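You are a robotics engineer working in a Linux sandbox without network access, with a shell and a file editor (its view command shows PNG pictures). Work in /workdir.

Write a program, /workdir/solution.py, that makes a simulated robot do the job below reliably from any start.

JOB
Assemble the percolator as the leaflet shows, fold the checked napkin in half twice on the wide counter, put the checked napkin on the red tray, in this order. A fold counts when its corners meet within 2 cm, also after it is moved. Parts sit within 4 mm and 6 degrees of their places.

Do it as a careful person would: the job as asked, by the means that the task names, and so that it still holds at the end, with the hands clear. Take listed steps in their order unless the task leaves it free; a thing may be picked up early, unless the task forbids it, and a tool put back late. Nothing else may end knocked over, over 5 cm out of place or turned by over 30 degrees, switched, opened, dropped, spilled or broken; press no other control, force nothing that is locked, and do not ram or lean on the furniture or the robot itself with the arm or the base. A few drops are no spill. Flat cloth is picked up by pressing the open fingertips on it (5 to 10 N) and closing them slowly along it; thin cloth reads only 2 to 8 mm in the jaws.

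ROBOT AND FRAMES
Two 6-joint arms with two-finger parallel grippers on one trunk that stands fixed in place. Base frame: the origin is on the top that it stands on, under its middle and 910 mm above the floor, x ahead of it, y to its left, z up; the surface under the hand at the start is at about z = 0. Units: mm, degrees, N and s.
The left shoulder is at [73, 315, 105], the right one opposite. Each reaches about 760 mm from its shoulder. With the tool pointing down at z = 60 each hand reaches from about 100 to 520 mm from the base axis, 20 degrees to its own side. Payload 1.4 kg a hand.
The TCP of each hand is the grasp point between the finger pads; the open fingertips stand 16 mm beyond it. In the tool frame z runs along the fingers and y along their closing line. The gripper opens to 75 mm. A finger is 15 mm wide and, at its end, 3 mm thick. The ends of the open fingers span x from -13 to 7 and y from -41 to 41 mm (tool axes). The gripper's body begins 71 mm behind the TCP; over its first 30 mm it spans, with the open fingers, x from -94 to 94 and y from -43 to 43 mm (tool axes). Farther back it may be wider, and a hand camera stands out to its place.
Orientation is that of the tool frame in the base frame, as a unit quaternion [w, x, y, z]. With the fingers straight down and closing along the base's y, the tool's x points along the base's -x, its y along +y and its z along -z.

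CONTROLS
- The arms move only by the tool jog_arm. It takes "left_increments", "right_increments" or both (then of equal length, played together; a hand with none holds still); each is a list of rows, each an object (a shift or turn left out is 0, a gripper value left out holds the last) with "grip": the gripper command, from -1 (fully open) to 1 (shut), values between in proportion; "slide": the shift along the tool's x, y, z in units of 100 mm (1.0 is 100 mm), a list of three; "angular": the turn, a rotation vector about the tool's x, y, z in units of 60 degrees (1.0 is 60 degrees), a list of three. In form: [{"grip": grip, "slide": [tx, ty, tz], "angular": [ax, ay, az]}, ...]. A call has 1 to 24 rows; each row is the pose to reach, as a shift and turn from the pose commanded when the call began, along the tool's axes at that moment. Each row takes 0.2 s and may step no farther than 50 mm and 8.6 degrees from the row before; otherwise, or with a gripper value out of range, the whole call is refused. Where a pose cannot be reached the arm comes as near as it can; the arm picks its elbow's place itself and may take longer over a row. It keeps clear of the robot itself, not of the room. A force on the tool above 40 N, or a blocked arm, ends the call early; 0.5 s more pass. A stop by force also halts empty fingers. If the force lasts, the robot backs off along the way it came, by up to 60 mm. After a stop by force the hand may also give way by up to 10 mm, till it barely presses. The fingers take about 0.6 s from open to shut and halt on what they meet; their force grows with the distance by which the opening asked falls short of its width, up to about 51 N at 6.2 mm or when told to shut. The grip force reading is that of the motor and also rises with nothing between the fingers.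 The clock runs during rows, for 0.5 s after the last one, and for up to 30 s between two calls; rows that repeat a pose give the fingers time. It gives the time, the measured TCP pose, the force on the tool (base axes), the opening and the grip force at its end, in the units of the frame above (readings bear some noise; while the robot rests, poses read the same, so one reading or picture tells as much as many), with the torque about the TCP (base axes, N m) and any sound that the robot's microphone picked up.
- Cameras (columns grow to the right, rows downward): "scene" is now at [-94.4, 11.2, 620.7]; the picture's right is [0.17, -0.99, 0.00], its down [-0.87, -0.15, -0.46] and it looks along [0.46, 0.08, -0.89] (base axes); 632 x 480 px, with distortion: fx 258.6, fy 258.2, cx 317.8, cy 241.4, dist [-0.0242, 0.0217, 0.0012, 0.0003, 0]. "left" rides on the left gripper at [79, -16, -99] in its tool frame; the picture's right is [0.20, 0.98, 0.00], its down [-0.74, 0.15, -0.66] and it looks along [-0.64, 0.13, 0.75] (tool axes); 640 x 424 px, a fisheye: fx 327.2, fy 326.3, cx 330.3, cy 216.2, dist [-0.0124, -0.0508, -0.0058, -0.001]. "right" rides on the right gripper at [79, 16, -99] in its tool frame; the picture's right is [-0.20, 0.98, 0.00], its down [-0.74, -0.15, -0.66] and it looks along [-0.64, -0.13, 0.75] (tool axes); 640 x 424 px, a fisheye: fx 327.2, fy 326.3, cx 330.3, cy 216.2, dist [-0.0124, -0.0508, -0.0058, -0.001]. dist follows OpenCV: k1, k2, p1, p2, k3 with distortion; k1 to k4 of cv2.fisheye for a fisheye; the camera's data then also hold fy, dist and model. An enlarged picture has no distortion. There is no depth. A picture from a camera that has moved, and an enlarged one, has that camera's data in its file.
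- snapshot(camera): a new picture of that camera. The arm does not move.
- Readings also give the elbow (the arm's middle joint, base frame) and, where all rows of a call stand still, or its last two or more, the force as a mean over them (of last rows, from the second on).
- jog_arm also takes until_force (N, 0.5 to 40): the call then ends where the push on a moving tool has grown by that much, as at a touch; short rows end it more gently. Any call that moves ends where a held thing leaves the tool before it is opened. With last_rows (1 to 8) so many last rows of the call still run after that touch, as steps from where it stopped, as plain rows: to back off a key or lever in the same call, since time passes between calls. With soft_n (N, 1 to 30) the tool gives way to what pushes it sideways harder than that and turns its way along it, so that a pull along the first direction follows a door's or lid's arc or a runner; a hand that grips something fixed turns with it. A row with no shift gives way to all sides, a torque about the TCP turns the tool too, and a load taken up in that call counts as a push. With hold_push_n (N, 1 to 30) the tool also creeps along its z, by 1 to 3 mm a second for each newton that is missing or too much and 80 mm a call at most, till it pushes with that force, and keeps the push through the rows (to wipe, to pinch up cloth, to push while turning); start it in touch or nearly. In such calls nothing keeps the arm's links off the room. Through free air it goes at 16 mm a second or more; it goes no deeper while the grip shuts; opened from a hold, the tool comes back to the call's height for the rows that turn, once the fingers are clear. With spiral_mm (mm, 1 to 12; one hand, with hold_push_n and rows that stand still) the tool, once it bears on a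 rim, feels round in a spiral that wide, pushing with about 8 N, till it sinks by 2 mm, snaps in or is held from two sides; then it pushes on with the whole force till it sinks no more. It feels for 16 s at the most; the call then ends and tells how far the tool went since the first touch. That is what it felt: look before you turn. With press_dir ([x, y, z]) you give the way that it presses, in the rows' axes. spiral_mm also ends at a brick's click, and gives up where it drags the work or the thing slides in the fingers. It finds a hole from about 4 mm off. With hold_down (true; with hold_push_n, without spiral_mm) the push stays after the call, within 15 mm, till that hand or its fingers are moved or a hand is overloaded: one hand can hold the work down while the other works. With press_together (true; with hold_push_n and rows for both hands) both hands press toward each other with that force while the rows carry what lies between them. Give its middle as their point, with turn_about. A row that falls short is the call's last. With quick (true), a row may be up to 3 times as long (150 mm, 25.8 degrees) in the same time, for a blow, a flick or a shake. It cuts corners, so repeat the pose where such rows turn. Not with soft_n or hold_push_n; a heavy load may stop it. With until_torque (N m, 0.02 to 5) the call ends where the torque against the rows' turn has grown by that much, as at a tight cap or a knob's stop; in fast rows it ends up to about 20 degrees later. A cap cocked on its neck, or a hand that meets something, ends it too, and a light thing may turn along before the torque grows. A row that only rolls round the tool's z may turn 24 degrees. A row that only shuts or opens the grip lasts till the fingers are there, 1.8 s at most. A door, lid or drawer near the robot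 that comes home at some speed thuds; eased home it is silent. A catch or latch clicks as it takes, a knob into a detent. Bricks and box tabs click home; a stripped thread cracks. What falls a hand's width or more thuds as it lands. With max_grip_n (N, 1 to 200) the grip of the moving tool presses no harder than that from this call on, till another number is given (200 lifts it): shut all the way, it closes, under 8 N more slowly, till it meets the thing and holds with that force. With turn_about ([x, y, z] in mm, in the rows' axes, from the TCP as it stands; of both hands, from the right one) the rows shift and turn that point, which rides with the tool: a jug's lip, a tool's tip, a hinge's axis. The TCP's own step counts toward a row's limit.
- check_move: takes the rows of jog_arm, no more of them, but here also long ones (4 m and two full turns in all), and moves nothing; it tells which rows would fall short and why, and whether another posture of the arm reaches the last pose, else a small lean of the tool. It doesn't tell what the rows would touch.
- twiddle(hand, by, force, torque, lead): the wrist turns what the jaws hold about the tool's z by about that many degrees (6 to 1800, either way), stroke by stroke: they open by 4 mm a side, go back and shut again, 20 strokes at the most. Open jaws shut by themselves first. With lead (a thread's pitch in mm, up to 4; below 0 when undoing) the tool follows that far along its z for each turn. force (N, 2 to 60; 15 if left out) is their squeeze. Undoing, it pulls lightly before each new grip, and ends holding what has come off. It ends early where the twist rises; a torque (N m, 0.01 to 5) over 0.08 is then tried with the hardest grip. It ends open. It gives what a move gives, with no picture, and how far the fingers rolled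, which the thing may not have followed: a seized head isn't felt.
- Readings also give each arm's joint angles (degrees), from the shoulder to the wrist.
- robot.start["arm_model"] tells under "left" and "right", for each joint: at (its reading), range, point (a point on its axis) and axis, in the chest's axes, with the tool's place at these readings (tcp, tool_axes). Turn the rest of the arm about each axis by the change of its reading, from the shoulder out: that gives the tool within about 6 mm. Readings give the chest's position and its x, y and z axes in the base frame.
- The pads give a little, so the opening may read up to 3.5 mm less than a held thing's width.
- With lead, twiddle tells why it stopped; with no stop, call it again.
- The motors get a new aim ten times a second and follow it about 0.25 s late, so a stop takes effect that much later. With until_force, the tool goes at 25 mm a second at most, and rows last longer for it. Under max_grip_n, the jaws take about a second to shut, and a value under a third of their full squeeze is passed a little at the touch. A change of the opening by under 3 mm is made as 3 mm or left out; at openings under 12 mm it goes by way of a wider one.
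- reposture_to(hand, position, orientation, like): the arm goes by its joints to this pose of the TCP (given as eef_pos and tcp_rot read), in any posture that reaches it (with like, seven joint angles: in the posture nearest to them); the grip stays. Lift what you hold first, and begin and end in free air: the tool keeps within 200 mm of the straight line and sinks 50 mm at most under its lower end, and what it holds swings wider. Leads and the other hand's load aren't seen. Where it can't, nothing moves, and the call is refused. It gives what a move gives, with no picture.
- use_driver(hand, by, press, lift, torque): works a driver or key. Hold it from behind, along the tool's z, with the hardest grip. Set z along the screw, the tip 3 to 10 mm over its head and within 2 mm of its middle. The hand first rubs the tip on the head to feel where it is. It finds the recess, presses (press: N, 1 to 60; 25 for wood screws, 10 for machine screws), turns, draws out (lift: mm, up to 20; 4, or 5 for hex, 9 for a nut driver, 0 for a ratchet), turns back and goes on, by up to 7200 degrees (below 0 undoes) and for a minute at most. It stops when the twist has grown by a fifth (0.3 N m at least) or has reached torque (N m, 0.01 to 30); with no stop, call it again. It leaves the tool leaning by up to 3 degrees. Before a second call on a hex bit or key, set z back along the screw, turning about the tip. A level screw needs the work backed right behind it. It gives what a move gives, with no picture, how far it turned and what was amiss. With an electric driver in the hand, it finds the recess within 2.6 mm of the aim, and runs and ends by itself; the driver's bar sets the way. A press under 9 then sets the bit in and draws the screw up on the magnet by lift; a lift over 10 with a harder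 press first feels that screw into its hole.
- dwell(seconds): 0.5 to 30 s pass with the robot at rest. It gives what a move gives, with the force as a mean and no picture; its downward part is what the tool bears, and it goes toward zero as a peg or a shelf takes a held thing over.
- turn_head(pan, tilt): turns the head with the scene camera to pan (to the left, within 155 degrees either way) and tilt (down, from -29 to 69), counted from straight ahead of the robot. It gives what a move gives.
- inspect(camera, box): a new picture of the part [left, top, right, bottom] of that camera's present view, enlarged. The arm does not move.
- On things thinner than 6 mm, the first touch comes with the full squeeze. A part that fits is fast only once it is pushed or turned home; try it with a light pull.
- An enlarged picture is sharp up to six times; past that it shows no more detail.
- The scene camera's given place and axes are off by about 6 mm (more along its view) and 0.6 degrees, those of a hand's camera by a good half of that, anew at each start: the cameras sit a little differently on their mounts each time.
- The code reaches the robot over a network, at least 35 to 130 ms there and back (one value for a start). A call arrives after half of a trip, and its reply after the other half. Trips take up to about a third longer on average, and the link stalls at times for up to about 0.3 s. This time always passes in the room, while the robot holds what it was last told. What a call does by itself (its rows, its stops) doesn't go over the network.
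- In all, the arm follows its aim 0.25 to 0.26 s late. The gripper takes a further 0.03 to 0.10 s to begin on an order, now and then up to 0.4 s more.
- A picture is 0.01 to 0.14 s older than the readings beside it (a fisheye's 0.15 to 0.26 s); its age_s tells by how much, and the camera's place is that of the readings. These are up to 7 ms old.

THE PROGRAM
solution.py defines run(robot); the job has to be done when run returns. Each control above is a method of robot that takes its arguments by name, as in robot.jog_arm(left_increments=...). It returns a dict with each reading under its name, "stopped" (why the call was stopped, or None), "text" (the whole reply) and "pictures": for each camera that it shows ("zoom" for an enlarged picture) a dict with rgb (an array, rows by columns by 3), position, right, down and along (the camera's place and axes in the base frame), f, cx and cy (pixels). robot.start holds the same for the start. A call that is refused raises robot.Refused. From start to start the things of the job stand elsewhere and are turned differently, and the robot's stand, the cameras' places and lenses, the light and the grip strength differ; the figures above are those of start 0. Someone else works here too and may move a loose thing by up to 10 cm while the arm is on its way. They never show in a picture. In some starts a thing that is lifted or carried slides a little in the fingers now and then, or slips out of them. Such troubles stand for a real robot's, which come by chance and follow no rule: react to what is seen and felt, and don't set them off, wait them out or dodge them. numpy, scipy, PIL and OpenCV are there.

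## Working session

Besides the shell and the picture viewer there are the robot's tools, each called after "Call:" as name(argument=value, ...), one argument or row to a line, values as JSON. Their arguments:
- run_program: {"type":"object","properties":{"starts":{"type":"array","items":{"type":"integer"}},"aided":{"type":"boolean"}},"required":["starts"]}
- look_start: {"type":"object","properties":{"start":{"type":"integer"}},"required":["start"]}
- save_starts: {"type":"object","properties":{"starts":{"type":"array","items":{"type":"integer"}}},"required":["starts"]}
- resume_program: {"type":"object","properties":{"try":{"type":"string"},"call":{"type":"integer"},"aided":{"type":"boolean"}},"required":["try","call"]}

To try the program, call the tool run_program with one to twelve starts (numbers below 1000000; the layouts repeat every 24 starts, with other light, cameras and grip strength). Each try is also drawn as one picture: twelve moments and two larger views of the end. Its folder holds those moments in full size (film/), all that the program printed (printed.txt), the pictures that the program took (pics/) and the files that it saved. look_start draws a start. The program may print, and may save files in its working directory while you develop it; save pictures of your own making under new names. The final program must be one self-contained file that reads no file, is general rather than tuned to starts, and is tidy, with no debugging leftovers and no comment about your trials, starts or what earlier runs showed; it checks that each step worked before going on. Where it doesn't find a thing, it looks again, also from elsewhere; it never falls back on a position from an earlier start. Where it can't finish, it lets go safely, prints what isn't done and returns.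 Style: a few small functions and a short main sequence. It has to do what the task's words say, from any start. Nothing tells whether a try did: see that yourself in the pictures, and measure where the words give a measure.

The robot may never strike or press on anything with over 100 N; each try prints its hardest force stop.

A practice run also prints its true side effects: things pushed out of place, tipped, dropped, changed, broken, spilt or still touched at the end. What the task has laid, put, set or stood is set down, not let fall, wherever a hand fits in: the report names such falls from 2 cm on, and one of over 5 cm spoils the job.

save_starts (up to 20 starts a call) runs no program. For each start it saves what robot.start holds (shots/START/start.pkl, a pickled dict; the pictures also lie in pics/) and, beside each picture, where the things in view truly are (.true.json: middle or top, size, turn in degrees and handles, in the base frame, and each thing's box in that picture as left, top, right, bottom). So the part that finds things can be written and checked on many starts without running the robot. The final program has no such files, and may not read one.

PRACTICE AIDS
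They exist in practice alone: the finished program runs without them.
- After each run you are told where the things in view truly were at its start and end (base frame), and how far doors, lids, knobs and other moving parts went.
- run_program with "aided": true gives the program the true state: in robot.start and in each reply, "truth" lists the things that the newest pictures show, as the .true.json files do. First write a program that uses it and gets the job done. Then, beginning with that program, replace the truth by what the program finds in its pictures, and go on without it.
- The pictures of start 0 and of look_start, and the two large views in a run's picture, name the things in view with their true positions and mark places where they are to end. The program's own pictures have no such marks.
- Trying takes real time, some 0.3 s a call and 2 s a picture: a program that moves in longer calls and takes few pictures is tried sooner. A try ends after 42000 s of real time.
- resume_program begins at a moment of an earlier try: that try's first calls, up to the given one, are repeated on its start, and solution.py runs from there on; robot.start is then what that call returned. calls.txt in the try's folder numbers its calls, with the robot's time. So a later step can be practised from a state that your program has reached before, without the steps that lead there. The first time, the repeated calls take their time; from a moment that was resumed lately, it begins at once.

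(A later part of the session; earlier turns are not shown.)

```bash
cd /workdir && cat dev/src/a_geometry.py dev/src/b_robot.py
```

```text
"""Assemble the percolator, fold the checked napkin twice and lay it on the red tray."""
import os, pickle  # dbg
import re
from collections import namedtuple
from contextlib import suppress

import cv2
import numpy as np
from scipy.ndimage import grey_erosion, uniform_filter1d
from scipy.spatial.transform import Rotation

UP = np.array([0.0, 0.0, 1.0])
FLAT = np.array([1.0, 1.0, 0.0])


class Trouble(Exception):
    """A step went wrong in a way that may be worth another attempt."""


def attempt(step, *arguments, tries):
    """Do a step, beginning it anew after trouble."""
    for left in reversed(range(tries)):
        try:
            return step(*arguments)
        except Trouble as trouble:
            say('TROUBLE', step.__name__, trouble)  # dbg
            if not left:
                raise
            print(f'Trying again: {trouble}')


QUIET = [0]  # dbg
def say(*a):  # dbg
    with np.printoptions(precision=1, suppress=True, linewidth=200), open('asm.txt' if QUIET[0] else 'out.txt', 'a') as f:  # dbg
        print(' '.join(' '.join(f'{x:.2f}' if isinstance(x, (float, np.floating)) else str(x) for x in a).split()), file=f)  # dbg
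# ---------------------------------------------------------------- geometry

def rigid(R=np.eye(3), p=(0, 0, 0)):
    T = np.eye(4)
    T[:3, :3], T[:3, 3] = R, p
    return T


def inv(T):
    return rigid(T[:3, :3].T, -T[:3, :3].T @ T[:3, 3])


def apply(T, points):
    return np.asarray(points, float) @ T[:3, :3].T + T[:3, 3]


def rotvec(v):
    return Rotation.from_rotvec(v).as_matrix()


def turn_of(R):
    return Rotation.from_matrix(R).as_rotvec()


def about_z(degrees):
    return rotvec(UP * np.radians(degrees))


def norm(v):
    return np.linalg.norm(v, axis=-1)


def unit(v):
    return np.asarray(v, float) / np.linalg.norm(v)


def heading(v):
    return np.degrees(np.arctan2(v[1], v[0]))


def towards(degrees):
    return about_z(degrees)[:, 0]


def at_height(p, z):
    return np.array([p[0], p[1], z], float)


def shift(T, d):
    return rigid(T[:3, :3], T[:3, 3] + d)


def gap(A, B):
    """Shift and turn (base axes) that lead from pose A to pose B."""
    return np.r_[B[:3, 3] - A[:3, 3], turn_of(B[:3, :3] @ A[:3, :3].T)]


def nudge(T, d):
    return rigid(rotvec(d[3:]) @ T[:3, :3], T[:3, 3] + d[:3])


def line(A, B, step):
    d = gap(A, B)
    n = int(norm(d[:3]) / step) + 1
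    return [nudge(A, d * (i + 1) / n) for i in range(n)]


def crossing(rays):
    """The point nearest to the rays, each given by two points."""
    across = [np.eye(3) - np.outer(unit(b - a), unit(b - a)) for a, b in rays]
    return np.linalg.solve(sum(across), sum(P @ a for P, (a, _) in zip(across, rays)))


def circle(centre, radius, n=24):
    a = np.linspace(0, 2 * np.pi, n, endpoint=False)
    return np.asarray(centre, float) + radius * np.c_[np.cos(a), np.sin(a), 0 * a]


def lattice(*axes):
    return np.array(np.meshgrid(*axes, indexing='ij'), float).reshape(len(axes), -1).T


def plane(lo, hi, z, res):
    x, y = np.meshgrid(np.arange(lo[0], hi[0], res), np.arange(lo[1], hi[1], res), indexing='ij')
    return np.dstack([x, y, 0 * x + z])


TIP = np.array([-3.0, 0.0, 16.0])  # between the fingertips, in the tool frame


def tips_at(p, yaw, lean=0):
    """Tool pose with the fingertips at p, pointing down but leaning towards yaw."""
    R = Rotation.from_euler('ZY', [yaw, 180 - lean], degrees=True).as_matrix()
    return rigid(R, np.asarray(p, float) - R @ TIP)


def tilted(T, way, degrees):
    """The tool pose T, turned about its fingertips so that it points more that way."""
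    R = rotvec(np.cross(way, UP) * np.radians(degrees)) @ T[:3, :3]
    return rigid(R, apply(T, TIP) - R @ TIP)


# ---------------------------------------------------------------- pictures

def sample(image, uv):
    """The image's values at the pixels uv; NaN outside it."""
    uv = np.asarray(uv, np.float32)
    return cv2.remap(image, uv[..., 0], uv[..., 1], cv2.INTER_LINEAR,
                     borderMode=cv2.BORDER_CONSTANT, borderValue=(np.nan,) * 4)


def blur(image, sigma):
    return cv2.GaussianBlur(image.astype(np.float32), (0, 0), sigma)


class View:
    """A picture with its camera, and a mask of what is hidden by the hand or its load."""

    def __init__(self, picture):
        self.rgb = picture['rgb'].astype(np.float32)
        self.hidden = np.zeros(self.rgb.shape[:2], np.uint8)
        self.f = np.array([picture['f'], picture.get('fy', picture['f'])])
        self.centre = np.array([picture['cx'], picture['cy']])
        self.model, self.k = picture.get('model'), picture.get('dist')
        axes = np.array([picture['right'], picture['down'], picture['along']]).T
        self.pose = rigid(Rotation.from_matrix(axes).as_matrix(), picture['position'])

    @property
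    def eye(self):
        return self.pose[:3, 3]

    def pixels(self, points):
        c, k = (np.asarray(points, float) - self.eye) @ self.pose[:3, :3], self.k
        if self.model == 'fisheye':
            r = np.hypot(c[..., 0], c[..., 1]) + 1e-9
            t = np.arctan2(r, c[..., 2])
            xy = c[..., :2] * (t * np.polyval([*k[::-1], 1], np.minimum(t, 1.3) ** 2) / r)[..., None]
        else:
            xy = c[..., :2] / np.maximum(c[..., 2:], 1e-3)
            if self.model == 'radial':
                r2 = np.sum(xy * xy, -1, keepdims=True)
                p = np.array([k[3], k[2]])
                xy = xy * (np.polyval([k[4], k[1], k[0], 1], r2) + 2 * (xy @ p)[..., None]) + p * r2
        return xy * self.f + self.centre

    def box(self, points):
        """The part of the picture that holds these points."""
        uv, size = self.pixels(points), np.array(self.rgb.shape[1::-1])
        lo = np.clip(uv.min(0), 0, size - 60)
        return [int(u) for u in (*lo, *np.clip(uv.max(0), lo + 60, size))]

    def hide(self, points):
        hull = cv2.convexHull(np.clip(self.pixels(points), -3000, 3000).astype(np.int32))
        cv2.fillConvexPoly(self.hidden, hull, 1)

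    def top_down(self, grid):
        """The colours at the points of a level grid; NaN where they aren't seen."""
        image = sample(np.where(self.hidden[..., None] > 0, np.float32('nan'), self.rgb), self.pixels(grid))
        d = grid - self.eye
        image[(-d[..., 2] < 0.25 * norm(d)) | (d @ self.pose[:3, 2] < 0.45 * norm(d))] = np.nan
        return image


# ---------------------------------------------------------------- the robot

JOINTS = [0, 1, 3, 4, 5, 6]  # the joints that move
DRIFT = np.diag(np.r_[np.full(6, np.radians(0.15)), 2, 2, 2] ** 2)
FINGER = np.array([(x, y, z) for z, xs, ys in ((17.5, (7, -9), (-1, 3.5)), (-45, (8, -60), (-1.5, 20)))
                   for x in xs for y in ys])
FINGER_OUTLINES = [  # (y, z) of the open fingers' edges as the left camera sees them against the tool's plane x = 0
    np.array([(-53.9, -23.2), (-46.9, -4.7), (-44.4, 10.3), (-42.4, 23.3), (-40.9, 24.1),
              (-39.4, 23.3), (-36.7, 10.3), (-34.9, -4.7), (-33.7, -23.2)]),
    np.array([(27, -23.2), (30.7, -4.7), (35, 11.5), (41, 22.8), (43.2, 24.8),
              (44.7, 23.5), (46.7, 11.5), (49.7, -4.7), (57, -21.2)])]
HAND_BALLS = np.array([(-15, 22, -25, 24), (-15, -22, -25, 24), (-25, 30, -85, 30), (-25, -30, -85, 30),
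                       (-44, 0, -125, 42), (30, 0, -120, 15), (80, 0, -114, 32)], float)


def read_pose(reply, side):
    w, x, y, z = reply[side + '_tcp_rot']
    return rigid(Rotation.from_quat([x, y, z, w]).as_matrix(), reply[side + '_eef_pos'])


class Arm:
    """One arm. Its true pose is the read one with joint offsets and a shift that are learnt from pictures."""

    def __init__(self, rig, side):
        start = rig.robot.start
        model, chest = start['arm_model'][side], np.array(start['chest position'])
        self.rig, self.side, self.sign = rig, side, 1 if side == 'left' else -1
        self.zero, self.limits = np.radians(model['at'])[JOINTS], np.radians(model['range'])[JOINTS]
        self.points = np.array(model['point'])[JOINTS] + chest
        self.axes = np.array([unit(model['axis'][j]) for j in JOINTS])
        self.tool = rigid(Rotation.from_matrix(np.array(model['tool_axes']).T).as_matrix(), model['tcp'] + chest)
        self.base = self.points[0] * FLAT
        self.log = []  # dbg
        self.lens = View(start['pictures'][side])
        self.camera = inv(read_pose(start, side)) @ self.lens.pose
        self.offsets, self.bias, self.mount = np.zeros(6), np.zeros(3), np.zeros(3)
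        self.cov = np.diag(np.r_[np.radians([1.5, 2, 2, 4, 3, 4]), 8, 8, 3] ** 2)

    def chain(self, q):
        """The tool's pose, its Jacobian and the joints' places at the angles q."""
        T, axes, points = np.eye(4), [], []
        for axis, point, angle in zip(self.axes, self.points, q - self.zero):
            axes.append(T[:3, :3] @ axis)
            points.append(apply(T, point))
            R = rotvec(axis * angle)
            T = T @ rigid(R, point - R @ point)
        T = T @ self.tool
        return T, np.c_[np.cross(axes, T[:3, 3] - points), axes].T, np.array(points)

    def invert(self, T, q):
        weight = np.array([1, 1, 1, 200, 200, 200])
        for _ in range(40):
            now, J, _ = self.chain(q)
            e, J = gap(now, T) * weight, J * weight[:, None]
            if np.abs(e).max() < 0.05:
                break
            dq = np.linalg.solve(J.T @ J + 25 * np.eye(6), J.T @ e)
            q = q + dq * min(1, 0.4 / np.abs(dq).max())
        return q, np.abs(e).max() < 0.5

    def solve(self, T):
        """The joint readings for the true pose T, and the degrees they have to spare."""
        q, found = self.invert(shift(T, -self.bias), np.radians([self.bearing(T[:3, 3]), 25, 80, 70, 90, 0]))
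        q = q - self.offsets
        return q, np.degrees(min(*(q - self.limits[:, 0]), *(self.limits[:, 1] - q))) if found else -99

    def update(self, reply):
        self.read, self.width = read_pose(reply, self.side), reply[self.side + '_width']
        self.moment = np.array(reply[self.side + '_moment'])
        self.q = self.invert(self.read, np.radians(reply[self.side + '_joint angles'])[JOINTS])[0]

    @property
    def pose(self):
        return shift(self.chain(self.q + self.offsets)[0], self.bias)

    @property
    def tip(self):
        return apply(self.pose, TIP)

    def bearing(self, p):
        return heading(p - self.base)

    def raised(self, T, z):
        """The pose T with its tips at the height z, leaning outward by as much more as the joints need."""
        p = at_height(apply(T, TIP), z)
        for angle in np.arange(0, 90, 2):
            pose = tilted(shift(T, p - apply(T, TIP)), towards(self.bearing(p)), angle)
            if self.solve(pose)[1] > 3:
                return pose
        raise Trouble(f'the {self.side} hand cannot reach {np.round(p)}')

    def swing(self, goal):
        """A path to the goal that curves round the arm's base."""
        ends = [(self.bearing(T[:3, 3]), norm((T[:3, 3] - self.base)[:2]), T[2, 3]) for T in (self.pose, goal)]
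        first, last = (about_z(-end[0]) @ T[:3, :3] for end, T in zip(ends, (self.pose, goal)))
        turn = turn_of(last @ first.T)
        return [rigid(about_z(a) @ rotvec(turn * i / 4) @ first, self.base + r * towards(a) + UP * z)
                for i, (a, r, z) in enumerate(np.linspace(*ends, 5))][1:]

    def clearance(self, T, posts=()):
        """The room (mm) between the hand at T and its own arm or the posts (place, radius, top), and the hand as balls."""
        q, spare = self.solve(T)
        shoulder, elbow, *wrist = self.chain(q)[2][1:5]
        balls, radii = np.vstack([apply(T, HAND_BALLS[:, :3]), wrist]), np.r_[HAND_BALLS[:, 3], 45, 42]
        link = elbow - shoulder
        along = np.clip((balls - shoulder) @ link / (link @ link), 0, 1)
        room = [norm(balls - shoulder - along[:, None] * link) - 36, np.r_[999, 999, balls[2:, 2]]]
        for place, radius, top in (*posts, (self.base, 58, 150)):
            room.append(np.hypot(np.maximum(norm((balls - place)[:, :2]) - radius, 0), np.maximum(balls[:, 2] - top, 0)))
        return min(np.min(room - radii), 3 * spare) if spare > 2 else spare - 100, np.c_[balls, radii]

    def sensitivity(self, p):
        """How the place and turn of the hand at the point p depend on the offsets and the shift."""
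        T, J, _ = self.chain(self.q + self.offsets)
        J[:3] += np.cross(J[3:].T, p - T[:3, 3]).T
        return np.c_[J, np.eye(6, 3)]

    def learn(self, p, error, sigma):
        """Kalman update with the seen error of the hand's place and turn at the point p."""
        H, cov = self.sensitivity(p), self.cov + DRIFT
        gain = cov @ H.T @ np.linalg.inv(H @ cov @ H.T + np.diag(sigma) ** 2)
        step = gain @ error
        self.offsets, self.bias, self.cov = self.offsets + step[:6], self.bias + step[6:], cov - gain @ H @ cov

    def learn_height(self, p, z, sigma):
        self.learn(p, [0, 0, z - p[2], 0, 0, 0], [99, 99, sigma, 1, 1, 1])

    def look(self, points=None):
        """A picture of the hand's camera, enlarged on the points if there are any."""
        robot = self.rig.robot
        self.lens.pose = self.pose @ shift(self.camera, self.mount)
        if points is None:
            view = View(robot.snapshot(camera=self.side)['pictures'][self.side])
        else:
            view = View(robot.inspect(camera=self.side, box=self.lens.box(points))['pictures']['zoom'])
        view.pose = self.pose @ shift(inv(self.read) @ view.pose, self.mount)
        for sign in (-1, 1):
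            view.hide(apply(self.pose, (FINGER + [0, self.width / 2, 0]) * [1, sign, 1]))
        return view

    def find_mount(self):
        """Work out where the camera sits from where it shows the fully open fingers."""
        view, mirror = self.look(), np.array([1, self.sign, 1])
        grid = np.roll(plane((-75, -45), (75, 40), 0, 0.25), 1, -1) * mirror
        image = np.sqrt(np.nan_to_num(sample(view.rgb, view.pixels(apply(self.pose, grid)))))
        gy, gz = np.gradient(cv2.GaussianBlur(image, (0, 0), 1.5), axis=(0, 1))
        eye, rows, values = apply(inv(self.pose), view.eye), [], []
        for outline in FINGER_OUTLINES:
            score = 0
            for a, b in zip(outline, outline[1:]):
                t = unit(b - a)
                edge = np.sqrt(norm(gy * t[1] - gz * t[0])) - 0.5 * np.sqrt(norm(gy * t[0] + gz * t[1]))
                for i, j in np.round((np.linspace(a, b, 10)[1:-1] + [75, 45]) * 4).astype(int):
                    score = score + edge[i - 48:i + 49, j - 48:j + 49]
            seen = np.array(np.unravel_index(cv2.GaussianBlur(score, (0, 0), 1).argmax(), score.shape)) / 4 - 12
            ray = unit(np.r_[0, outline[4] + seen] * mirror - eye)
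            rows.append(np.eye(3) - np.outer(ray, ray))
            values.append(rows[-1] @ (np.r_[0, outline[4]] * mirror - eye))
        A, b = np.vstack(rows), np.concatenate(values)
        move = np.linalg.solve(A.T @ A + 0.0025 * np.eye(3), A.T @ b)
        say('mount', self.side, move, np.abs(A @ move - b).max())  # dbg
        if np.abs(A @ move - b).max() > 0.8:
            return False
        self.mount = self.mount + move
        return True


class Rig:
    """Both arms and the scene camera."""

    def __init__(self, robot):
        self.robot, self.clicked, self.on_cloth = robot, False, False
        self.arms = self.left, self.right = Arm(self, 'left'), Arm(self, 'right')
        self.lens = View(robot.start['pictures']['scene'])
        for arm in self.arms:
            arm.update(robot.start)

    def jog(self, rows, **options):
        """Play the rows, and tell whether all of them ran. Cloth that springs off the pads merely ends the call."""
        try:
            reply = self.robot.jog_arm(**{arm.side + '_increments': r for arm, r in rows.items()}, **options)
        except self.robot.Refused as refusal:
            say('REFUSED', str(refusal)[:200])  # dbg
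            raise Trouble(str(refusal))
        for arm in self.arms:
            arm.update(reply)
        self.clicked |= bool(re.search('^heard.*(snap|click)', reply['text'], re.MULTILINE))
        notes = [l[:230] for l in reply['text'].split('\n') if 'reach' in l or 'leant' in l or l.startswith('heard')]  # dbg
        if reply['stopped'] or notes: say('NOTE', str(reply['stopped'])[:130], notes)  # dbg
        if reply['stopped'] and not (self.on_cloth and 'left the tool' in reply['stopped']):
            raise Trouble(reply['stopped'])
        return not reply['stopped']

    def go(self, paths, step=40, turn=8, width=None, **options):
        """Lead the arms together through their true poses, by at most `step` mm and `turn` degrees a row."""
        arms = list(paths)
        origin = now = [arm.read for arm in arms]
        rows, stages = [], list(zip(*(path if isinstance(path, list) else [path] for path in paths.values())))
        for goals in stages:
            gaps = np.array([gap(T, arm.chain(arm.solve(goal)[0])[0]) for arm, T, goal in zip(arms, now, goals)])
            n = int(max(*norm(gaps[:, :3]) / step, *np.degrees(norm(gaps[:, 3:])) / turn)) + 1
            rows += [[nudge(T, d * (i + 1) / n) for T, d in zip(now, gaps)] for i in range(n)]
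            now = rows[-1]
        while rows:
            batch = {arm: [jog_row(inv(origin[k]) @ row[k], width) for row in rows[:24]] for k, arm in enumerate(arms)}
            if self.jog(batch, **options):
                origin, rows = rows[:24][-1], rows[24:]
            else:
                passed = np.argmin([norm(gap(arms[0].pose, goals[0])) for goals in stages])
                return self.go(dict(zip(arms, map(list, zip(*stages[passed:])))), step, turn, width, **options)

    def settle(self, goals, tolerance=1.5, **options):
        """Go to the goals, and make up for what the soft joints fall short by."""
        self.go(goals, **options)
        for _ in range(2):
            short = {arm: T for arm, T in goals.items()
                     if norm(gap(arm.pose, T) * [1, 1, 1, 100, 100, 100]) > tolerance}
            if short:
                self.go(short)

    def jaws(self, arm, *widths):
        self.jog({arm: [jog_row(np.eye(4), width) for width in widths]})

    def push(self, arm, force, rows, **options):
        """Press straight down with that force for so many rows."""
        self.jog({arm: [jog_row(np.eye(4), None)] * rows}, hold_push_n=force, press_dir=downward(arm), **options)

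    def level(self, arms, force):
        """Rock the open, pressing hands till the fingertips of each bear about alike."""
        for arm in list(arms) * 8:
            axis = unit(np.cross(arm.pose[:3, 1], UP))
            excess = arm.moment @ axis / max(force * arm.width / 2000, 0.2)
            if abs(excess) > 0.4:
                arm.log.append(round(100 * arm.moment @ axis))  # dbg
                goal = tilted(arm.pose, np.cross(UP, axis), np.clip(excess * abs(excess), -0.6, 0.6))
                self.jog({arm: [jog_row(inv(arm.pose) @ goal, None)] * 2},
                         hold_push_n=force, press_dir=downward(arm), hold_down=True)

    def touch(self, arm, z, force=3, rows=5, **options):
        """Lower the fingertips on to a surface at the height z, and learn the hand's height from it."""
        self.push(arm, force, rows, **options)
        corners = apply(arm.pose, lattice((-8, 6), (-arm.width / 2, arm.width / 2), [16]))
        say('  touch', arm.side, corners[:, 2].min() - z)  # dbg
        arm.learn_height(corners[corners[:, 2].argmin()], z, 0.3)

    def rise(self, arm, z):
        """Take the hand straight up to the height z, leaning it as far as that needs."""
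        if arm.tip[2] < z:
            self.go({arm: [arm.raised(arm.pose, h) for h in np.linspace(arm.tip[2], z, 4)[1:]]}, step=25)

    def park(self):
        """Hold the hands high, out of the scene camera's way."""
        goals = {arm: tips_at(arm.base + [280, 0, 375], 0, 70) for arm in self.arms}
        self.go({arm: arm.swing(T) for arm, T in goals.items() if norm(gap(arm.pose, T)[:3]) > 30}, step=45)

    def scene(self, xs, ys, zs=(0,)):
        """An enlarged picture of the scene camera that holds this region."""
        return View(self.robot.inspect(camera='scene', box=self.lens.box(lattice(xs, ys, zs)))['pictures']['zoom'])


def downward(*arms):
    """The way down in the tools' axes."""
    return unit(-sum(arm.pose[2, :3] for arm in arms)).tolist()


def jog_row(T, width):
    row = {'slide': (T[:3, 3] / 100).tolist(), 'angular': (np.degrees(turn_of(T[:3, :3])) / 60).tolist()}
    if width is not None:
        row['grip'] = float(1 - 2 * width / 75)
    return row
```

```bash
cd /workdir && cat dev/src/e_cloth_vision.py; cat dev/build.py; cat dev/m_lib.py; cat lg2.sh tags.py
```

```text
# ---------------------------------------------------------------- seeing the napkin

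Layers = namedtuple('Layers', 'grid shown cloth counter checks')


def disk(radius):
    return cv2.getStructuringElement(cv2.MORPH_ELLIPSE, (2 * round(radius) + 1,) * 2)


def layers(view, grid):
    """On a level grid: where anything shows, the checked cloth and the green counter, and the checks' contrast."""
    res = grid[1, 0, 0] - grid[0, 0, 0]
    image = view.top_down(grid)
    seen = np.isfinite(image).all(-1)
    r, g, b = np.moveaxis(np.nan_to_num(image) + 4, -1, 0)
    counter, yellow = (r < 0.7 * g) & (b < 1.1 * g) & seen, (g - b) / (g + b)
    dots = (yellow > 0.2) & (r > 0.9 * g) & (r < 1.7 * g) & (g > 50) & seen
    level = blur(g * dots, 20 / res) / (blur(dots, 20 / res) + 1e-6)
    cloth = (cv2.dilate(dots.astype(np.uint8), disk(12 / res)) > 0) & ~counter & (g > 0.7 * level) & seen
    share = blur(cloth, 12 / res) + 1e-6
    checks = (yellow - blur(yellow * cloth, 12 / res) / share) * cloth
    return Layers(grid, seen, cloth, counter, checks / np.sqrt(blur(checks ** 2, 12 / res) / share + 1e-3))


COUNTER = plane((60, -540), (660, 100), 1, 2)


def overview(rig, grid):
    """The layers as the scene camera shows them, with the hands out of its way."""
    rig.park()
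    view = rig.scene(grid[[0, -1], 0, 0], grid[0, [0, -1], 1])
    cv2.imwrite(f's{rig.robot.n:03d}_look.jpg', cv2.resize(view.rgb[..., ::-1].astype(np.uint8), (632, 480)))  # dbg
    return layers(view, grid)


def calibrate(arm, reference, sigma=0.5):
    """Match the hand camera's picture of the napkin to the scene camera's, and learn the arm's errors from it."""
    view, move = arm.look(), np.zeros(6)
    start, H = view.pose, arm.sensitivity(view.eye)
    prior = np.linalg.inv(H @ (arm.cov + DRIFT) @ H.T + np.diag([1, 1, 1, .005, .005, .005]) ** 2)
    for scale in np.repeat((7, 4, 2, 1), 5):
        seen, rays = layers(view, reference.grid), reference.grid - view.eye
        known, both = (seen.cloth | seen.counter) & (reference.cloth | reference.counter), seen.cloth & reference.cloth
        terms = [(3 * seen.cloth, 3 * reference.cloth, known), (seen.checks, reference.checks, both)]
        A, b = prior.copy(), -prior @ move
        for mine, theirs, mask in terms[:2 if scale <= 2 else 1]:
            mine, theirs = (blur(image * mask, scale) / (blur(mask, scale) + 1e-3) for image in (mine, theirs))
            (gx, gy), error, d = np.array(np.gradient((mine + theirs) / 2, 2))[:, mask], (mine - theirs)[mask], rays[mask]
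            slope = np.c_[gx, gy, -(gx * d[:, 0] + gy * d[:, 1]) / d[:, 2]]
            J = np.c_[slope, np.cross(d, slope)]
            weighted = J.T * 0.5 / scale ** 2 / ((norm(d) / 200) ** 2 + 0.5) / (1 + (error / 0.7) ** 2)
            A, b = A + weighted @ J, b + weighted @ error
        move = move + np.linalg.solve(A, b)
        view.pose = nudge(start, move)
    match = np.corrcoef(seen.checks[both], reference.checks[both])[0, 1] if both.sum() > 200 else 0
    fits = match > 0.65 or match > 0.25 and np.mean((seen.cloth == reference.cloth)[known]) > 0.9
    if not fits or match < .6: say('cal', arm.side[0], (move * [1, 1, 1, 57, 57, 57]).round(), match, np.mean((seen.cloth == reference.cloth)[known]))  # dbg
    if fits:
        arm.learn(start[:3, 3], move, np.array([1, 1, 1, .01, .01, .01]) * sigma)
    return fits


def warm_up(rig):
    """Learn the left arm's errors from two looks at the napkin."""
    arm = rig.left
    for hand in rig.arms:
        rig.rise(hand, 200)
    reference = overview(rig, COUNTER)
    poses = [tips_at(p, arm.bearing(p) + roll, 10) for p, roll in (([300, -60, 0], 15), ([330, -20, 0], -15))]
    rig.go({arm: arm.swing(arm.raised(poses[0], 260))}, width=75)
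    for T in poses:
        rig.go({arm: arm.raised(T, 170)})
        if not arm.mount.any():
            arm.find_mount()
        calibrate(arm, reference)
    rig.rise(arm, 250)


def silhouette(seen, share=1.0):
    """The points on the rim of the largest piece of cloth, and of those that have at least that share of its area."""
    mask = cv2.morphologyEx(seen.cloth.astype(np.uint8), cv2.MORPH_OPEN, disk(1))
    rims = cv2.findContours(mask, cv2.RETR_EXTERNAL, cv2.CHAIN_APPROX_NONE)[0]
    largest = max(map(cv2.contourArea, rims), default=0)
    if largest < 800:
        raise Trouble('the napkin is not in sight')
    rim = np.vstack([rim for rim in rims if cv2.contourArea(rim) >= share * largest])
    return seen.grid[rim[:, 0, 1], rim[:, 0, 0]] * FLAT


def outermost(rim, way):
    """The corner of the rim that points that way."""
    reach = rim @ way
    return rim[reach > reach.max() - 2].mean(0) + 2 * way


def corners_of(rim):
    """The near left, near right, far right and far left corner of an oblong rim; a hidden one is where its sides meet."""
    points = rim[:, :2].astype(np.float32)
    box = cv2.boxPoints(cv2.minAreaRect(points))
    yaw, sides = (heading(box[1] - box[0]) + 45) % 90 - 45, []
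    for angle in (90, 180, 270, 0, 90):
        reach = rim @ towards(yaw + angle)
        dx, dy, x, y = cv2.fitLine(points[reach > reach.max() - 25], cv2.DIST_WELSCH, 3, 0.01, 0.01)[:, 0]
        sides.append(np.array([[x, y, 0], [x + dx, y + dy, 0]]))
    ways = [towards(yaw + angle) for angle in (135, 225, 315, 45)]
    pairs = [(outermost(rim, way), crossing(sides[i:i + 2])) for i, way in enumerate(ways)]
    return np.array([met if (met - shown) @ way > 11 else shown for (shown, met), way in zip(pairs, ways)])


def stands_free(seen, corner, way):
    """Whether the counter shows beyond the corner, so that it is not where something hides the cloth."""
    near = norm(seen.grid - corner - way * 4) < 10
    return np.mean(seen.counter[near]) > 0.5 and np.mean((seen.counter | seen.cloth)[near]) > 0.85


def corner_seen(arm, near, way, within):
    """Where the hand's camera shows the corner that is expected near that place, and at its height."""
    seen = layers(arm.look(), plane(near - 70, near + 70, near[2] + 1, 0.5))
    corner = outermost(silhouette(seen, 0.1), way) + UP * near[2]
    if norm(corner - near) > within or np.mean((seen.shown & ~seen.cloth)[norm(seen.grid - corner - way * 4) < 8]) < 0.5:
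        raise Trouble('the napkin is not where it was seen')
    return corner


MAST = np.array([40.0, 0.0, 0.0])


def obstacles(rig):
    """Posts (place, radius, top) that stand for the pot, its knob, handle and spout, the mast, the microwave and its handle."""
    pot, view = find_pot(rig, LID)
    ways = circle([0, 0, 0], 1, 72)
    ring = view.top_down(np.array([pot + r * ways + UP * z for r, z in ((55, 100), (65, 100), (75, 95), (75, 80))])) + 4
    black = (ring.max(-1) < 0.6 * np.nanmedian(ring.max(-1))) & (ring[..., 0] > 0.5 * ring[..., 1])
    handle = ways[np.argmax(black.mean(0) + 0.2 * ways @ unit(pot - view.eye))]
    grid = plane((200, -700), (600, -350), 0, 2)
    red, green, _ = np.moveaxis(np.nan_to_num(rig.scene((200, 600), (-700, -350)).top_down(grid)), -1, 0)
    level = np.log(blur(np.maximum(green - red, 0), 1) + 8)
    front = grid[0, 3 + np.clip(level[:, 6:] - level[:, :-6], 0, 1).mean(0).argmax(), 1]
    return [(pot, 44, 118), (pot, 10, 150), (pot + 65 * handle, 15, 110), (pot - 50 * handle, 10, 118),
            (MAST, 30, 600), (np.array([330, front - 5000, 0]), 5000, 300), (np.array([295, front - 20, 0]), 70, 300)]


import sys,glob,re
final='--final' in sys.argv; extra=[a for a in sys.argv[1:] if a.endswith('.py')]
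files=sorted(glob.glob('/workdir/dev/src/[a-y]_*.py'))+([] if final else ['/workdir/dev/m_lib.py'])+(extra or ['/workdir/dev/src/z_main.py'])
s=''.join(open(f).read() for f in files)
if final: s=''.join(l for l in s.splitlines(True) if not l.rstrip().endswith('# dbg'))
open('/workdir/solution.py','w').write(s); compile(s,'solution.py','exec'); print(len(s.splitlines()),'lines')

import dis,builtins,types
g={}; exec(compile(s,'solution.py','exec'),g)
def walk(c):
    for i in dis.get_instructions(c):
        if i.opname=='LOAD_GLOBAL' and i.argval not in g and not hasattr(builtins,i.argval): print('UNDEFINED',i.argval,c.co_name); globals()['bad']=1
    for k in c.co_consts:
        if isinstance(k,types.CodeType): walk(k)
bad=0; walk(compile(s,'solution.py','exec')); sys.exit(bad)
def nap(rig):
    t = [t for t in rig.robot.truth if t['name'] == 'checked napkin']
    return (np.array(t[0]['own_corners']), {k: v for k, v in t[0].items() if k not in ('name', 'own_corners', 'box')}) if t else (None, None)
def start_no(): return int(os.getcwd().split('start')[-1].split('_')[0])
def variant(): return start_no() // 24
def shot(rig, tag, full=False):
    v = rig.scene((110, 600), (-460, 60)); C, t = nap(rig)
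    if tag != 'x': cv2.imwrite(f's{rig.robot.n:03d}_{tag}.jpg', cv2.resize(v.rgb[..., ::-1].astype(np.uint8), (632, 480)))
    if C is not None and tag == 'look': say(tag, str(C.astype(int).tolist()).replace(' ', ''), norm(C - np.roll(C, -1, 0)).round(), norm(C[:2] - C[2:]).round(), 'z', t['top_z'], '#', rig.robot.n)
    return v
def hand(arm, tag):
    cv2.imwrite(f's{arm.rig.robot.n:03d}_{tag}.jpg', arm.look().rgb[..., ::-1].astype(np.uint8))
def keep(rig, *more):
    pickle.dump(([(a.offsets, a.bias, a.mount, a.cov) for a in rig.arms], dict(rig.robot.start)), open(f'/workdir/dev/cal_{start_no()}.pkl', 'wb'))
    if more: pickle.dump(more[1:], open(f'/workdir/dev/{more[0]}_{start_no()}.pkl', 'wb'))
    pickle.dump(([(a.offsets, a.bias, a.mount, a.cov) for a in rig.arms], more), open(f'/workdir/dev/st/{start_no()}_{rig.robot.t:.1f}.pkl', 'wb'))
def resume(robot):
    cal, start = pickle.load(open(f'/workdir/dev/cal_{start_no()}.pkl', 'rb')); log = Log(robot); now = log.start; log.start = start; rig = Rig(log)
    import glob; fs = glob.glob(f'/workdir/dev/st/{start_no()}_*.pkl'); off = lambda f: abs(float(f[:-4].split('_')[-1]) - now['t'])
    if fs and off(min(fs, key=off)) < 1.5: cal, rig.more = pickle.load(open(min(fs, key=off), 'rb')); say('resumed with stored state')
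    for a, c in zip(rig.arms, cal): a.offsets, a.bias, a.mount, a.cov = c; a.update(now)
    return rig
def close(arm, tag):
    v = arm.look(apply(arm.pose, lattice((-30, 50), (-60, 60), (-10, 20)))); cv2.imwrite(f's{arm.rig.robot.n:03d}_{tag}.jpg', cv2.resize(v.rgb[..., ::-1].astype(np.uint8), (632, 480)))
def run_no(): return int(os.path.basename(os.getcwd().split('_start')[0]))
def report(N):
    C, t = nap(N.rig)
    if C is None: say('look', N.middle[:2].round(), N.sides.round(), '#', N.rig.robot.n); return
    D = norm(C[:, None] - C); f = N.forward; rel = (C - C.mean(0)) @ np.c_[f, np.cross(UP, f)]
    say('look', N.middle[:2].round(), round(heading(f)), N.sides.round(), 'gaps', *[round(d) for d in D[np.triu_indices(4, 1)] if d < 200], str(rel.round().astype(int).tolist()).replace(' ', '') if D.max() < 200 else str(np.round((C[np.argsort(C[:, 2])[::-1]][[0]] * 0 + C[[2, 3] if D[1, 2] < 200 else [1, 3]] - C[[1, 0] if D[1, 2] < 200 else [0, 2]]) @ np.c_[f, np.cross(UP, f)]).astype(int).tolist()).replace(' ', '') * int(np.sort(D[0])[1] < 200), 'z', round(t['top_z']), '#', N.rig.robot.n)
    return C
def setup(robot):
    global LID
    rig = Rig(Log(robot)); warm_up(rig); napkin = Napkin(rig); napkin.look()
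    LID, keepit = POT, LID; napkin.posts = obstacles(rig); LID = keepit
    return rig, napkin
def quiet(f, *a):
    QUIET[0] = 1
    try: return f(*a)
    finally: QUIET[0] = 0
def tent(N):
    rig = N.rig; [hand(a, 't') for a in rig.arms]; C = nap(rig)[0]
    if C is None or N.C is None: return
    second = N.sides[1] < 250; pairs = [(rig.right, 3, 2), (rig.right, 0, 1)] if second else [(rig.right, 1, 2), (rig.left, 0, 3)]
    say('tent', *[f'{norm(C[j] - a.tip):.0f}-{norm(C[i] - a.tip):.0f}' for a, i, j in pairs], 'z', *[round(a.tip[2]) for a in rig.arms], '#', rig.robot.n)
def laid(N):
    rig = N.rig; close(rig.right, 'q'); C = nap(rig)[0]
    if C is not None and N.sides[1] < 250: say('laid', C.mean(0)[:2].round(), str((C - C.mean(0))[:, :2].round().astype(int).tolist()).replace(' ', ''), *[a.tip.round() for a in rig.arms])
def hung(N):
    rig = N.rig
    if N.sides[1] > 250: return
    hand(rig.right, 'h'); C = nap(rig)[0]
    if C is not None: say('hung', str((C - rig.right.tip).round().astype(int).tolist()).replace(' ', ''), round(rig.left.tip[2]))
def posts(rig):
    global LID
    if start_no() in (3, 29, 42): return obstacles(rig)
    LID, keepit = POT, LID; p = obstacles(rig); LID = keepit; return p

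def rel(N, tag, *pts):
    rig = N.rig; C = nap(rig)[0]
    if C is None or N.C is None: return
    f = N.forward; M = np.c_[-f, np.cross(UP, f), UP]
    say(tag, str(((C[[0, 3, 1, 2]] - N.C[0]) @ M).round().astype(int).tolist()).replace(' ', ''), *[((p - N.corners[2]) @ M).round().astype(int) for p in pts], '#', rig.robot.n)
FIRST = {}
def lengths(N, lying, f):
    rig = N.rig; m = np.mean(list(lying.values()), 0) + f * 85; v = rig.scene(m[0] + np.array([-130, 130]), m[1] + np.array([-150, 150]))
    cv2.imwrite(f's{rig.robot.n:03d}_l.jpg', cv2.resize(v.rgb[..., ::-1].astype(np.uint8), (632, 480)))
    N.rim = silhouette(layers(v, plane(m - 150, m + 150, 1, 1))); left = np.cross(UP, f)
    say('len', *[round((N.edge(m + left * a.sign * 50, f) - p) @ f) for a, p in lying.items()], round((N.edge(m, f) - N.edge(m, -f)) @ f))
LOG = []

def ints(v): return str(np.round(v).astype(int).tolist()).replace(' ', '')
def mapped(N): return nap(N.rig)[0] + FIRST['map']
def in_tool(N):
    FIRST['tool'] = apply(inv(N.rig.right.pose), mapped(N)[[0, 3]]); return FIRST['tool']
def track(N, p):
    rig = N.rig
    for arm in rig.arms:
        v = arm.look(); im = np.ascontiguousarray(v.rgb[..., ::-1].astype(np.uint8))
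        cv2.circle(im, tuple(int(u) for u in v.pixels(p)), 4, (0, 0, 255), -1)
        cv2.imwrite(f's{rig.robot.n:03d}_{arm.side[0].upper()}.jpg', im)
    if rig.robot.truth:
        C = mapped(N); say('trk', ints(rig.right.tip), 'D', ints(apply(inv(rig.right.pose), C[0])), 'N', ints(C[2][:2]), 'err', ints((p - C[2])[:2]))
def lengths(N, p):
    rig = N.rig; f = N.forward; left = np.cross(UP, f); m = p + f * 85 + left * 80; v = rig.scene(m[0] + np.array([-130, 130]), m[1] + np.array([-150, 150]))
    cv2.imwrite(f's{rig.robot.n:03d}_l.jpg', cv2.resize(v.rgb[..., ::-1].astype(np.uint8), (632, 480)))
    rim = silhouette(layers(v, plane(m - 150, m + 150, 1, 1)), 0.1) - p
    say('len', *[round(max(rim[np.abs(rim @ left - y) < 22] @ f, default=0)) for y in (22, 80, 140)])

def warp(F, v, crease, ex):
    f = F.forward; l = np.cross(UP, f); N = F.corner; u = np.arange(230, -30, -1.); w = np.arange(215, -45, -1.); arm = F.rig.right
    im = np.ascontiguousarray(np.nan_to_num(v.top_down(N + u[:, None, None] * f + w[None, :, None] * l + UP * 2))[..., ::-1].astype(np.uint8))
    for p in (N, *[c for c in crease if np.isfinite(c).all()]): cv2.circle(im, (int(215 - (p - N) @ l), int(230 - (p - N) @ f)), 3, (0, 0, 255), -1)
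    t = f'{N[0]:.0f}:{(arm.tip - N) @ f:.0f}' + (f'={ex[0]:.0f},{ex[1]:.0f}' if arm.tip[2] < 40 else f'/{arm.tip[2]:.0f}'); cv2.putText(im, t, (2, 250), 0, .55, (255, 255, 255), 1)
    if not 140 < (arm.tip - N) @ f < 175: LOG.append(t)
    cv2.imwrite(f's{F.rig.robot.n:03d}_{"R" if arm.tip[2] < 40 else "L"}.jpg', im)
#!/bin/bash
V='^mount|left the tool|^approach|^touch|^lane|^slid|gaps z|^level|^pinch|^cal'"$X" ./lg.sh "$@" | sed -E 's/\.([] ])/\1/g; s/\[ /[/g'
import cv2,numpy as np,sys,glob
# tags.py "a b c:0 c:1" size dirs
tags=sys.argv[1].split(); S=int(sys.argv[2]); rows=[]
def g(im): return (255*(im/max(np.percentile(im,99),1)).clip(0,1)**.75).astype(np.uint8)
for d in sys.argv[3:]:
    ims=[]
    for t in tags:
        t,_,i=t.partition(':')
        try: im=cv2.imread(sorted(glob.glob(f'{d}/s*_{t}.jpg'))[int(i or -1)])
        except: im=np.zeros((480,632,3),np.uint8)
        im=im if im.shape[0]==260 else im[60:400,130:498] if t=='look' else im[60:440,110:522] if im.shape[0]==480 else im[:,90:550]
        ims.append(cv2.resize(g(im),(S,S*12//13),interpolation=cv2.INTER_AREA))
    r=np.hstack(ims); cv2.putText(r,d[5:],(2,14),0,.5,(0,255,255),1)
    n=-(-len(tags)*S//1950); k=-(-len(tags)//n); r=np.hstack([r,np.zeros((r.shape[0],(k*n-len(tags))*S,3),np.uint8)]); rows+=np.split(r,n,1)
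cv2.imwrite('pics/m.png',np.vstack(rows))
```

```bash
cd /workdir && cat dev/src/d_assembly.py; cat lg.sh; grep -n "class Log" -A25 dev/src/*.py dev/m_lib.py | head -40
```

```text
# ---------------------------------------------------------------- the percolator

CARRY = 127  # height of a carried part's foot
TRIALS = [(0, 0), (-2, 0), (2, 0), (-4, 0), (4, 0), (0, 2), (0, -2), (-6, 0), (6, 0)]  # offsets for feeling the way in


class Assembly:
    """Puts the parts into the pot with the left hand, steered by its camera."""

    def __init__(self, rig):
        self.rig, self.arm, self.todo = rig, rig.left, list(PARTS)
        self.pot, self.stem_offset, self.hold, self.missed = None, np.zeros(3), None, []

    def sight(self, view, part, p, span, sized=True):
        """The place of a standing part; if it is sized, the size at which it shows corrects the hand's height."""
        if part is SPRING and span < 5:
            place = locate(view, part, p, 12, 0.4)
        else:
            place = locate(view, part, p, span, 1.5, sized * (10 if span > 20 else 3))
        say(' sight', part.name, None if place is None else place - p, SCORE[0])  # dbg
        if place is None:
            return None
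        before = self.arm.pose
        if sized and part is not SPRING:
            self.arm.learn_height(place, p[2], 1)
        change = self.arm.pose @ inv(before)
        view.pose = change @ view.pose
        return at_height(apply(change, place), p[2])

    def grasp_poses(self, part, p, yaw, lean):
        """Hovering, just above the part, gripping it, and lifted."""
        back = towards(yaw) * (25 if part is STEM else 10)
        points = p + UP * (part.height + 30) - back, p + UP * (part.height + 5), p + UP * max(part.grip, 5)
        return [tips_at(point, yaw, lean) for point in (*points, at_height(p, CARRY + part.grip))]

    def choose_grasp(self, part, p):
        """The yaw and lean that leave the hand most room, and with which it also reaches over the pot."""
        arm, over, options = self.arm, at_height(self.pot, CARRY + part.grip + 8), []
        least = next((a for a in range(18, 45) if arm.solve(tips_at(over, arm.bearing(over), a))[1] > 4), 45)
        for lean in (least, least + 6, least + 12):
            for roll in range(-120, 121, 15):
                poses = self.grasp_poses(part, p, arm.bearing(p) + roll, lean)
                room = min(arm.clearance(T, [(self.pot, 48, 118)])[0] for T in poses)
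                options.append((min(room, 12) - 0.03 * abs(roll) - (lean - least), arm.bearing(p) + roll, lean))
            if max(options)[0] > 0:
                break
        say(part.name, 'grasp', np.array(max(options)), arm.bearing(p))  # dbg
        if max(options)[0] < -25:
            raise Trouble(f'there is no room to grip the {part.name}')
        return max(options)[1:]

    def pick(self, part):
        rig, arm = self.rig, self.arm
        rig.park()
        if self.pot is None:
            self.pot = find_pot(rig)[0]
        view = rig.scene((110, 620), (90, 640), (0, 20))
        ruled_out = [p for p in self.missed if sum(norm(p - q) < 8 for q in self.missed) > 1]
        p = survey(view, find_tray(view), self.todo, ruled_out)[part]
        say(part.name, p, truth(rig, part.name))  # dbg
        self.missed.append(p)
        yaw, lean = self.choose_grasp(part, p)
        rig.go({arm: arm.swing(shift(self.grasp_poses(part, p, yaw, lean)[0], UP * 40))}, width=part.opening)
        for stage, span in enumerate((30, 6, 4)):
            rig.go({arm: self.grasp_poses(part, p, yaw, lean)[stage]}, step=25)
            if stage == 2 and part is SPRING:
                rig.touch(arm, p[2])
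            p = self.sight(arm.look(envelope(part, p, span + 4)), part, p, span)
            if p is None:
                raise Trouble(f'the {part.name} is not where it was seen')
        _, _, grasp, lifted = self.grasp_poses(part, p, yaw, lean)
        if norm((arm.tip - p)[:2]) > 1.5:
            rig.settle({arm: grasp}, 1.2)
        hold = inv(arm.pose) @ rigid(about_z(yaw), p)
        hold[1, 3] = 0
        rig.jaws(arm, 0, 0)
        say(' tip err', arm.tip - p - UP * part.grip, 'width', arm.width)  # dbg
        if not 3 < arm.width < 28:
            raise Trouble(f'the {part.name} was not gripped')
        self.hold, self.missed = hold, []
        rig.go({arm: line(arm.pose, lifted, 40)}, step=25)

    @property
    def foot(self):
        return (self.arm.pose @ self.hold)[:3, 3]

    def held_at(self, p):
        """The hand's pose that stands the held part upright at p."""
        return rigid(about_z(self.arm.bearing(self.pot)), p) @ inv(self.hold)

    def watch(self, part, span, trust):
        """Take a picture of the held part over the pot and update the places of both."""
        arm = self.arm
        view = arm.look(np.vstack([envelope(POT, self.pot, span + 3), envelope(part, self.foot, 6)]))
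        if part is not SPRING:
            before, tilt = arm.pose @ self.hold, 0.03 if part in (STEM, STRAINER) else 0
            (near, score), (slid, slid_score) = refine(view, part, before, 4, tilt), best_fit(view, part, before, 12, 1.5, 10, tilt)
            say('  held', gap(before, near) * [1, 1, 1, 57, 57, 57], score, slid_score); dump(view, part, near, score)  # dbg
            if slid_score > max(score + 0.15, FOUND):
                say('  SLID', gap(before, slid) * [1, 1, 1, 57, 57, 57]); dump(view, part, slid, slid_score)  # dbg
                self.hold = inv(arm.pose) @ slid
            elif score > FOUND:
                self.hold = inv(arm.pose) @ nudge(before, gap(before, near) * trust)
        view.hide(apply(arm.pose @ self.hold, envelope(part, np.zeros(3), 1.5, part.body)))
        pot = self.sight(view, POT, self.pot, span, part is not LID or span > 20)
        if pot is None:
            self.pot = None
            raise Trouble('the pot is not where it was seen')
        self.pot = pot

    def align(self, part, offset):
        """Bring the held part just over its way in."""
        low = part.entry + (14 if part is LID else 4)
        for look, z in enumerate((low + 7, low, low, low)):
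            self.rig.go({self.arm: self.held_at(at_height(self.pot + offset, z))}, step=25)
            self.watch(part, 5, 1 / (look + 2))
            say('  err', self.foot - self.pot - offset, 'true', truth(self.rig, part.name, 'percolator'))  # dbg
            if z == low and norm((self.foot - self.pot - offset)[:2]) < 0.8:
                break

    def feel_rim(self):
        """Rest the held lid across the pot's rim, to learn its height."""
        rig, arm = self.rig, self.arm
        aside = at_height(self.pot + 15 * towards(arm.bearing(self.pot)), LID.entry + 14)
        rig.go({arm: self.held_at(aside)}, step=25)
        rig.push(arm, 3, 10)
        say('  rim', self.foot - self.pot)  # dbg
        arm.learn_height(self.foot, LID.entry, 0.3)
        rig.go({arm: self.held_at(aside + UP * 6)}, step=10)
        self.watch(LID, 12, 0.5)

    def threaded(self):
        """Whether the stem's tip stands out of the held spring."""
        self.rig.go({self.arm: self.held_at(at_height(self.foot, 84))}, step=10)
        view = self.arm.look(envelope(STEM_TIP, at_height(self.foot, 92), 22, 20))
        tip = locate(view, STEM_TIP, self.foot * FLAT, 15, 0.5)
        say('  threaded', None if tip is None else tip - self.foot, SCORE[0])  # dbg
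        return tip is not None and norm((tip - self.foot)[:2]) < 7

    def insert(self, part):
        rig, arm = self.rig, self.arm
        if self.pot is None:
            rig.park()
            self.pot = find_pot(rig)[0]
        rig.go({arm: arm.swing(self.held_at(at_height(self.pot, CARRY + 8)))}, step=25)
        self.watch(part, 30, 1)
        if part is LID:
            self.feel_rim()
        for trial in TRIALS:
            offset = self.stem_offset * (part is not LID) + about_z(arm.bearing(self.pot)) @ np.r_[trial, 0]
            self.align(part, offset)
            rig.clicked = False
            rig.push(arm, 3, 8 if part is LID else 5)
            say('  entry', trial, self.foot - self.pot)  # dbg
            if self.seat(part, offset):
                return
            rig.go({arm: line(arm.pose, self.held_at(at_height(self.foot, part.entry + 10)), 10)}, step=10)
        raise Trouble(f'the {part.name} does not go in')

    def seat(self, part, offset):
        """Take the held part from its way in down to its seat; False if it is stuck or beside its way."""
        rig, arm = self.rig, self.arm
        if part is LID:
            for force in (12, 20, 28, 30):
                if not rig.clicked and self.foot[2] < part.entry - 2.5:
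                    with suppress(Trouble):
                        rig.push(arm, force, 4)
                    say('  lid', force, self.foot - self.pot, rig.clicked)  # dbg
            with suppress(Trouble):
                rig.push(arm, 3, 3)
            return rig.clicked
        if self.foot[2] > part.entry - 4.5 or (part is SPRING and not self.threaded()):
            return False
        if part is not DISC:
            goal = self.held_at(at_height(self.pot + offset, part.seat + 1))
            rig.go({arm: line(arm.pose, goal, 10)}, step=10)
        if part is not SPRING:
            rig.push(arm, 3, 6)
        say('  seat', self.foot - self.pot)  # dbg
        return self.foot[2] < part.seat + (12 if part is SPRING else 5)

    def release(self, part):
        rig, arm = self.rig, self.arm
        rig.jaws(arm, *[min(arm.width + 11, 75)] * 2)
        self.hold = None
        rig.go({arm: line(arm.pose, shift(arm.pose, UP * ((170 if part is LID else 140) - arm.tip[2])), 20)}, step=25)
        rig.jaws(arm, 70)

    def is_seated(self, part):
        """Look whether the part sits in its place, and where the stem's tip stands."""
        view = self.arm.look(envelope(POT, self.pot, 14))
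        say('  after', truth(self.rig, part.name, 'percolator'))  # dbg
        pot = self.sight(view, POT, self.pot, 8)
        self.pot = self.pot if pot is None else pot
        if part in (STEM, SPRING, STRAINER):
            tip = locate(view, STEM_TIP, self.pot, 4, 0.5)
            say('  tip', None if tip is None else tip - self.pot, SCORE[0], truth(self.rig, 'pump stem', 'percolator'))  # dbg
            if tip is not None:
                self.stem_offset = tip - self.pot
            if part is not STRAINER:
                return tip is not None
        seen = locate(view, part, at_height(self.pot, part.seat), 4, 1, 3)
        say('  seen', None if seen is None else seen - self.pot, SCORE[0])  # dbg
        return seen is not None

    def fit(self, part):
        """Pick the part up, unless it is held already, and put it in its place."""
        rig, arm = self.rig, self.arm
        if arm.width < 3 or self.hold is None:
            self.hold = None
            rig.jaws(arm, part.opening)
            rig.rise(arm, 150)
            self.pick(part)
        else:
            rig.rise(arm, CARRY + part.grip + 8)
        self.insert(part)

    def run(self):
        QUIET[0] = 1  # dbg
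        for part in PARTS:
            attempt(self.fit, part, tries=6)
            attempt(self.release, part, tries=3)
            if not (part is LID or self.is_seated(part) or self.is_seated(part)):  # the lid has clicked
                raise Trouble(f'the {part.name} is not in its place')
            self.todo.remove(part)
        self.rig.rise(self.arm, 200)
        QUIET[0] = 0; self.rig.park(); self.rig.scene((200, 500), (0, 250)); say('ASM', *[truth(self.rig, p.name, 'percolator') for p in PARTS], self.rig.robot.t)  # dbg


def truth(rig, name, base=None):  # dbg
    def one(n):  # dbg
        t = [t for t in rig.robot.truth if (t['name'] == n if n == 'percolator' else t['name'].endswith(n)) and 'centre' in t]  # dbg
        if not t: return np.full(4, np.nan)  # dbg
        t = t[0]; c = at_height(t['centre'], t['foot_top_z'][0])  # dbg
        return np.r_[c + 9.5 * towards(t['yaw']) * (n == 'percolator'), t['tilt']]  # dbg
    return (one(name) - (one(base) if base else 0)) if rig.robot.truth else ''  # dbg
TRUTH = [[]]  # dbg
class Log:  # dbg
    def __init__(s, robot): s.r, s.start, s.Refused, s.truth, s.n, s.t = robot, robot.start, robot.Refused, robot.start.get('truth', []), 0, 0  # dbg
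    def __getattr__(s, n):  # dbg
        def g(**kw):  # dbg
            r = getattr(s.r, n)(**kw); s.n += 1; s.t = r.get('t', s.t)  # dbg
            if r.get('pictures'): s.truth = TRUTH[0] = r.get('truth', [])  # dbg
            return r  # dbg
        return g  # dbg
#!/bin/bash
for d in "$@"; do echo "= ${d#runs/}"; grep -v -E "${V:-^mount|left the tool|^approach|^slid}" $d/out.txt | sed -e 's/NOTE None ..//; s/ out of reach, approached as far as the arm can: row [0-9]* (row [0-9]*//; s/ (1 is at the shoulder)//' | uniq -w 34 | cut -c1-130; done
dev/src/d_assembly.py:238:class Log:  # dbg
dev/src/d_assembly.py-239-    def __init__(s, robot): s.r, s.start, s.Refused, s.truth, s.n, s.t = robot, robot.start, robot.Refused, robot.start.get('truth', []), 0, 0  # dbg
dev/src/d_assembly.py-240-    def __getattr__(s, n):  # dbg
dev/src/d_assembly.py-241-        def g(**kw):  # dbg
dev/src/d_assembly.py-242-            r = getattr(s.r, n)(**kw); s.n += 1; s.t = r.get('t', s.t)  # dbg
dev/src/d_assembly.py-243-            if r.get('pictures'): s.truth = TRUTH[0] = r.get('truth', [])  # dbg
dev/src/d_assembly.py-244-            return r  # dbg
dev/src/d_assembly.py-245-        return g  # dbg
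```

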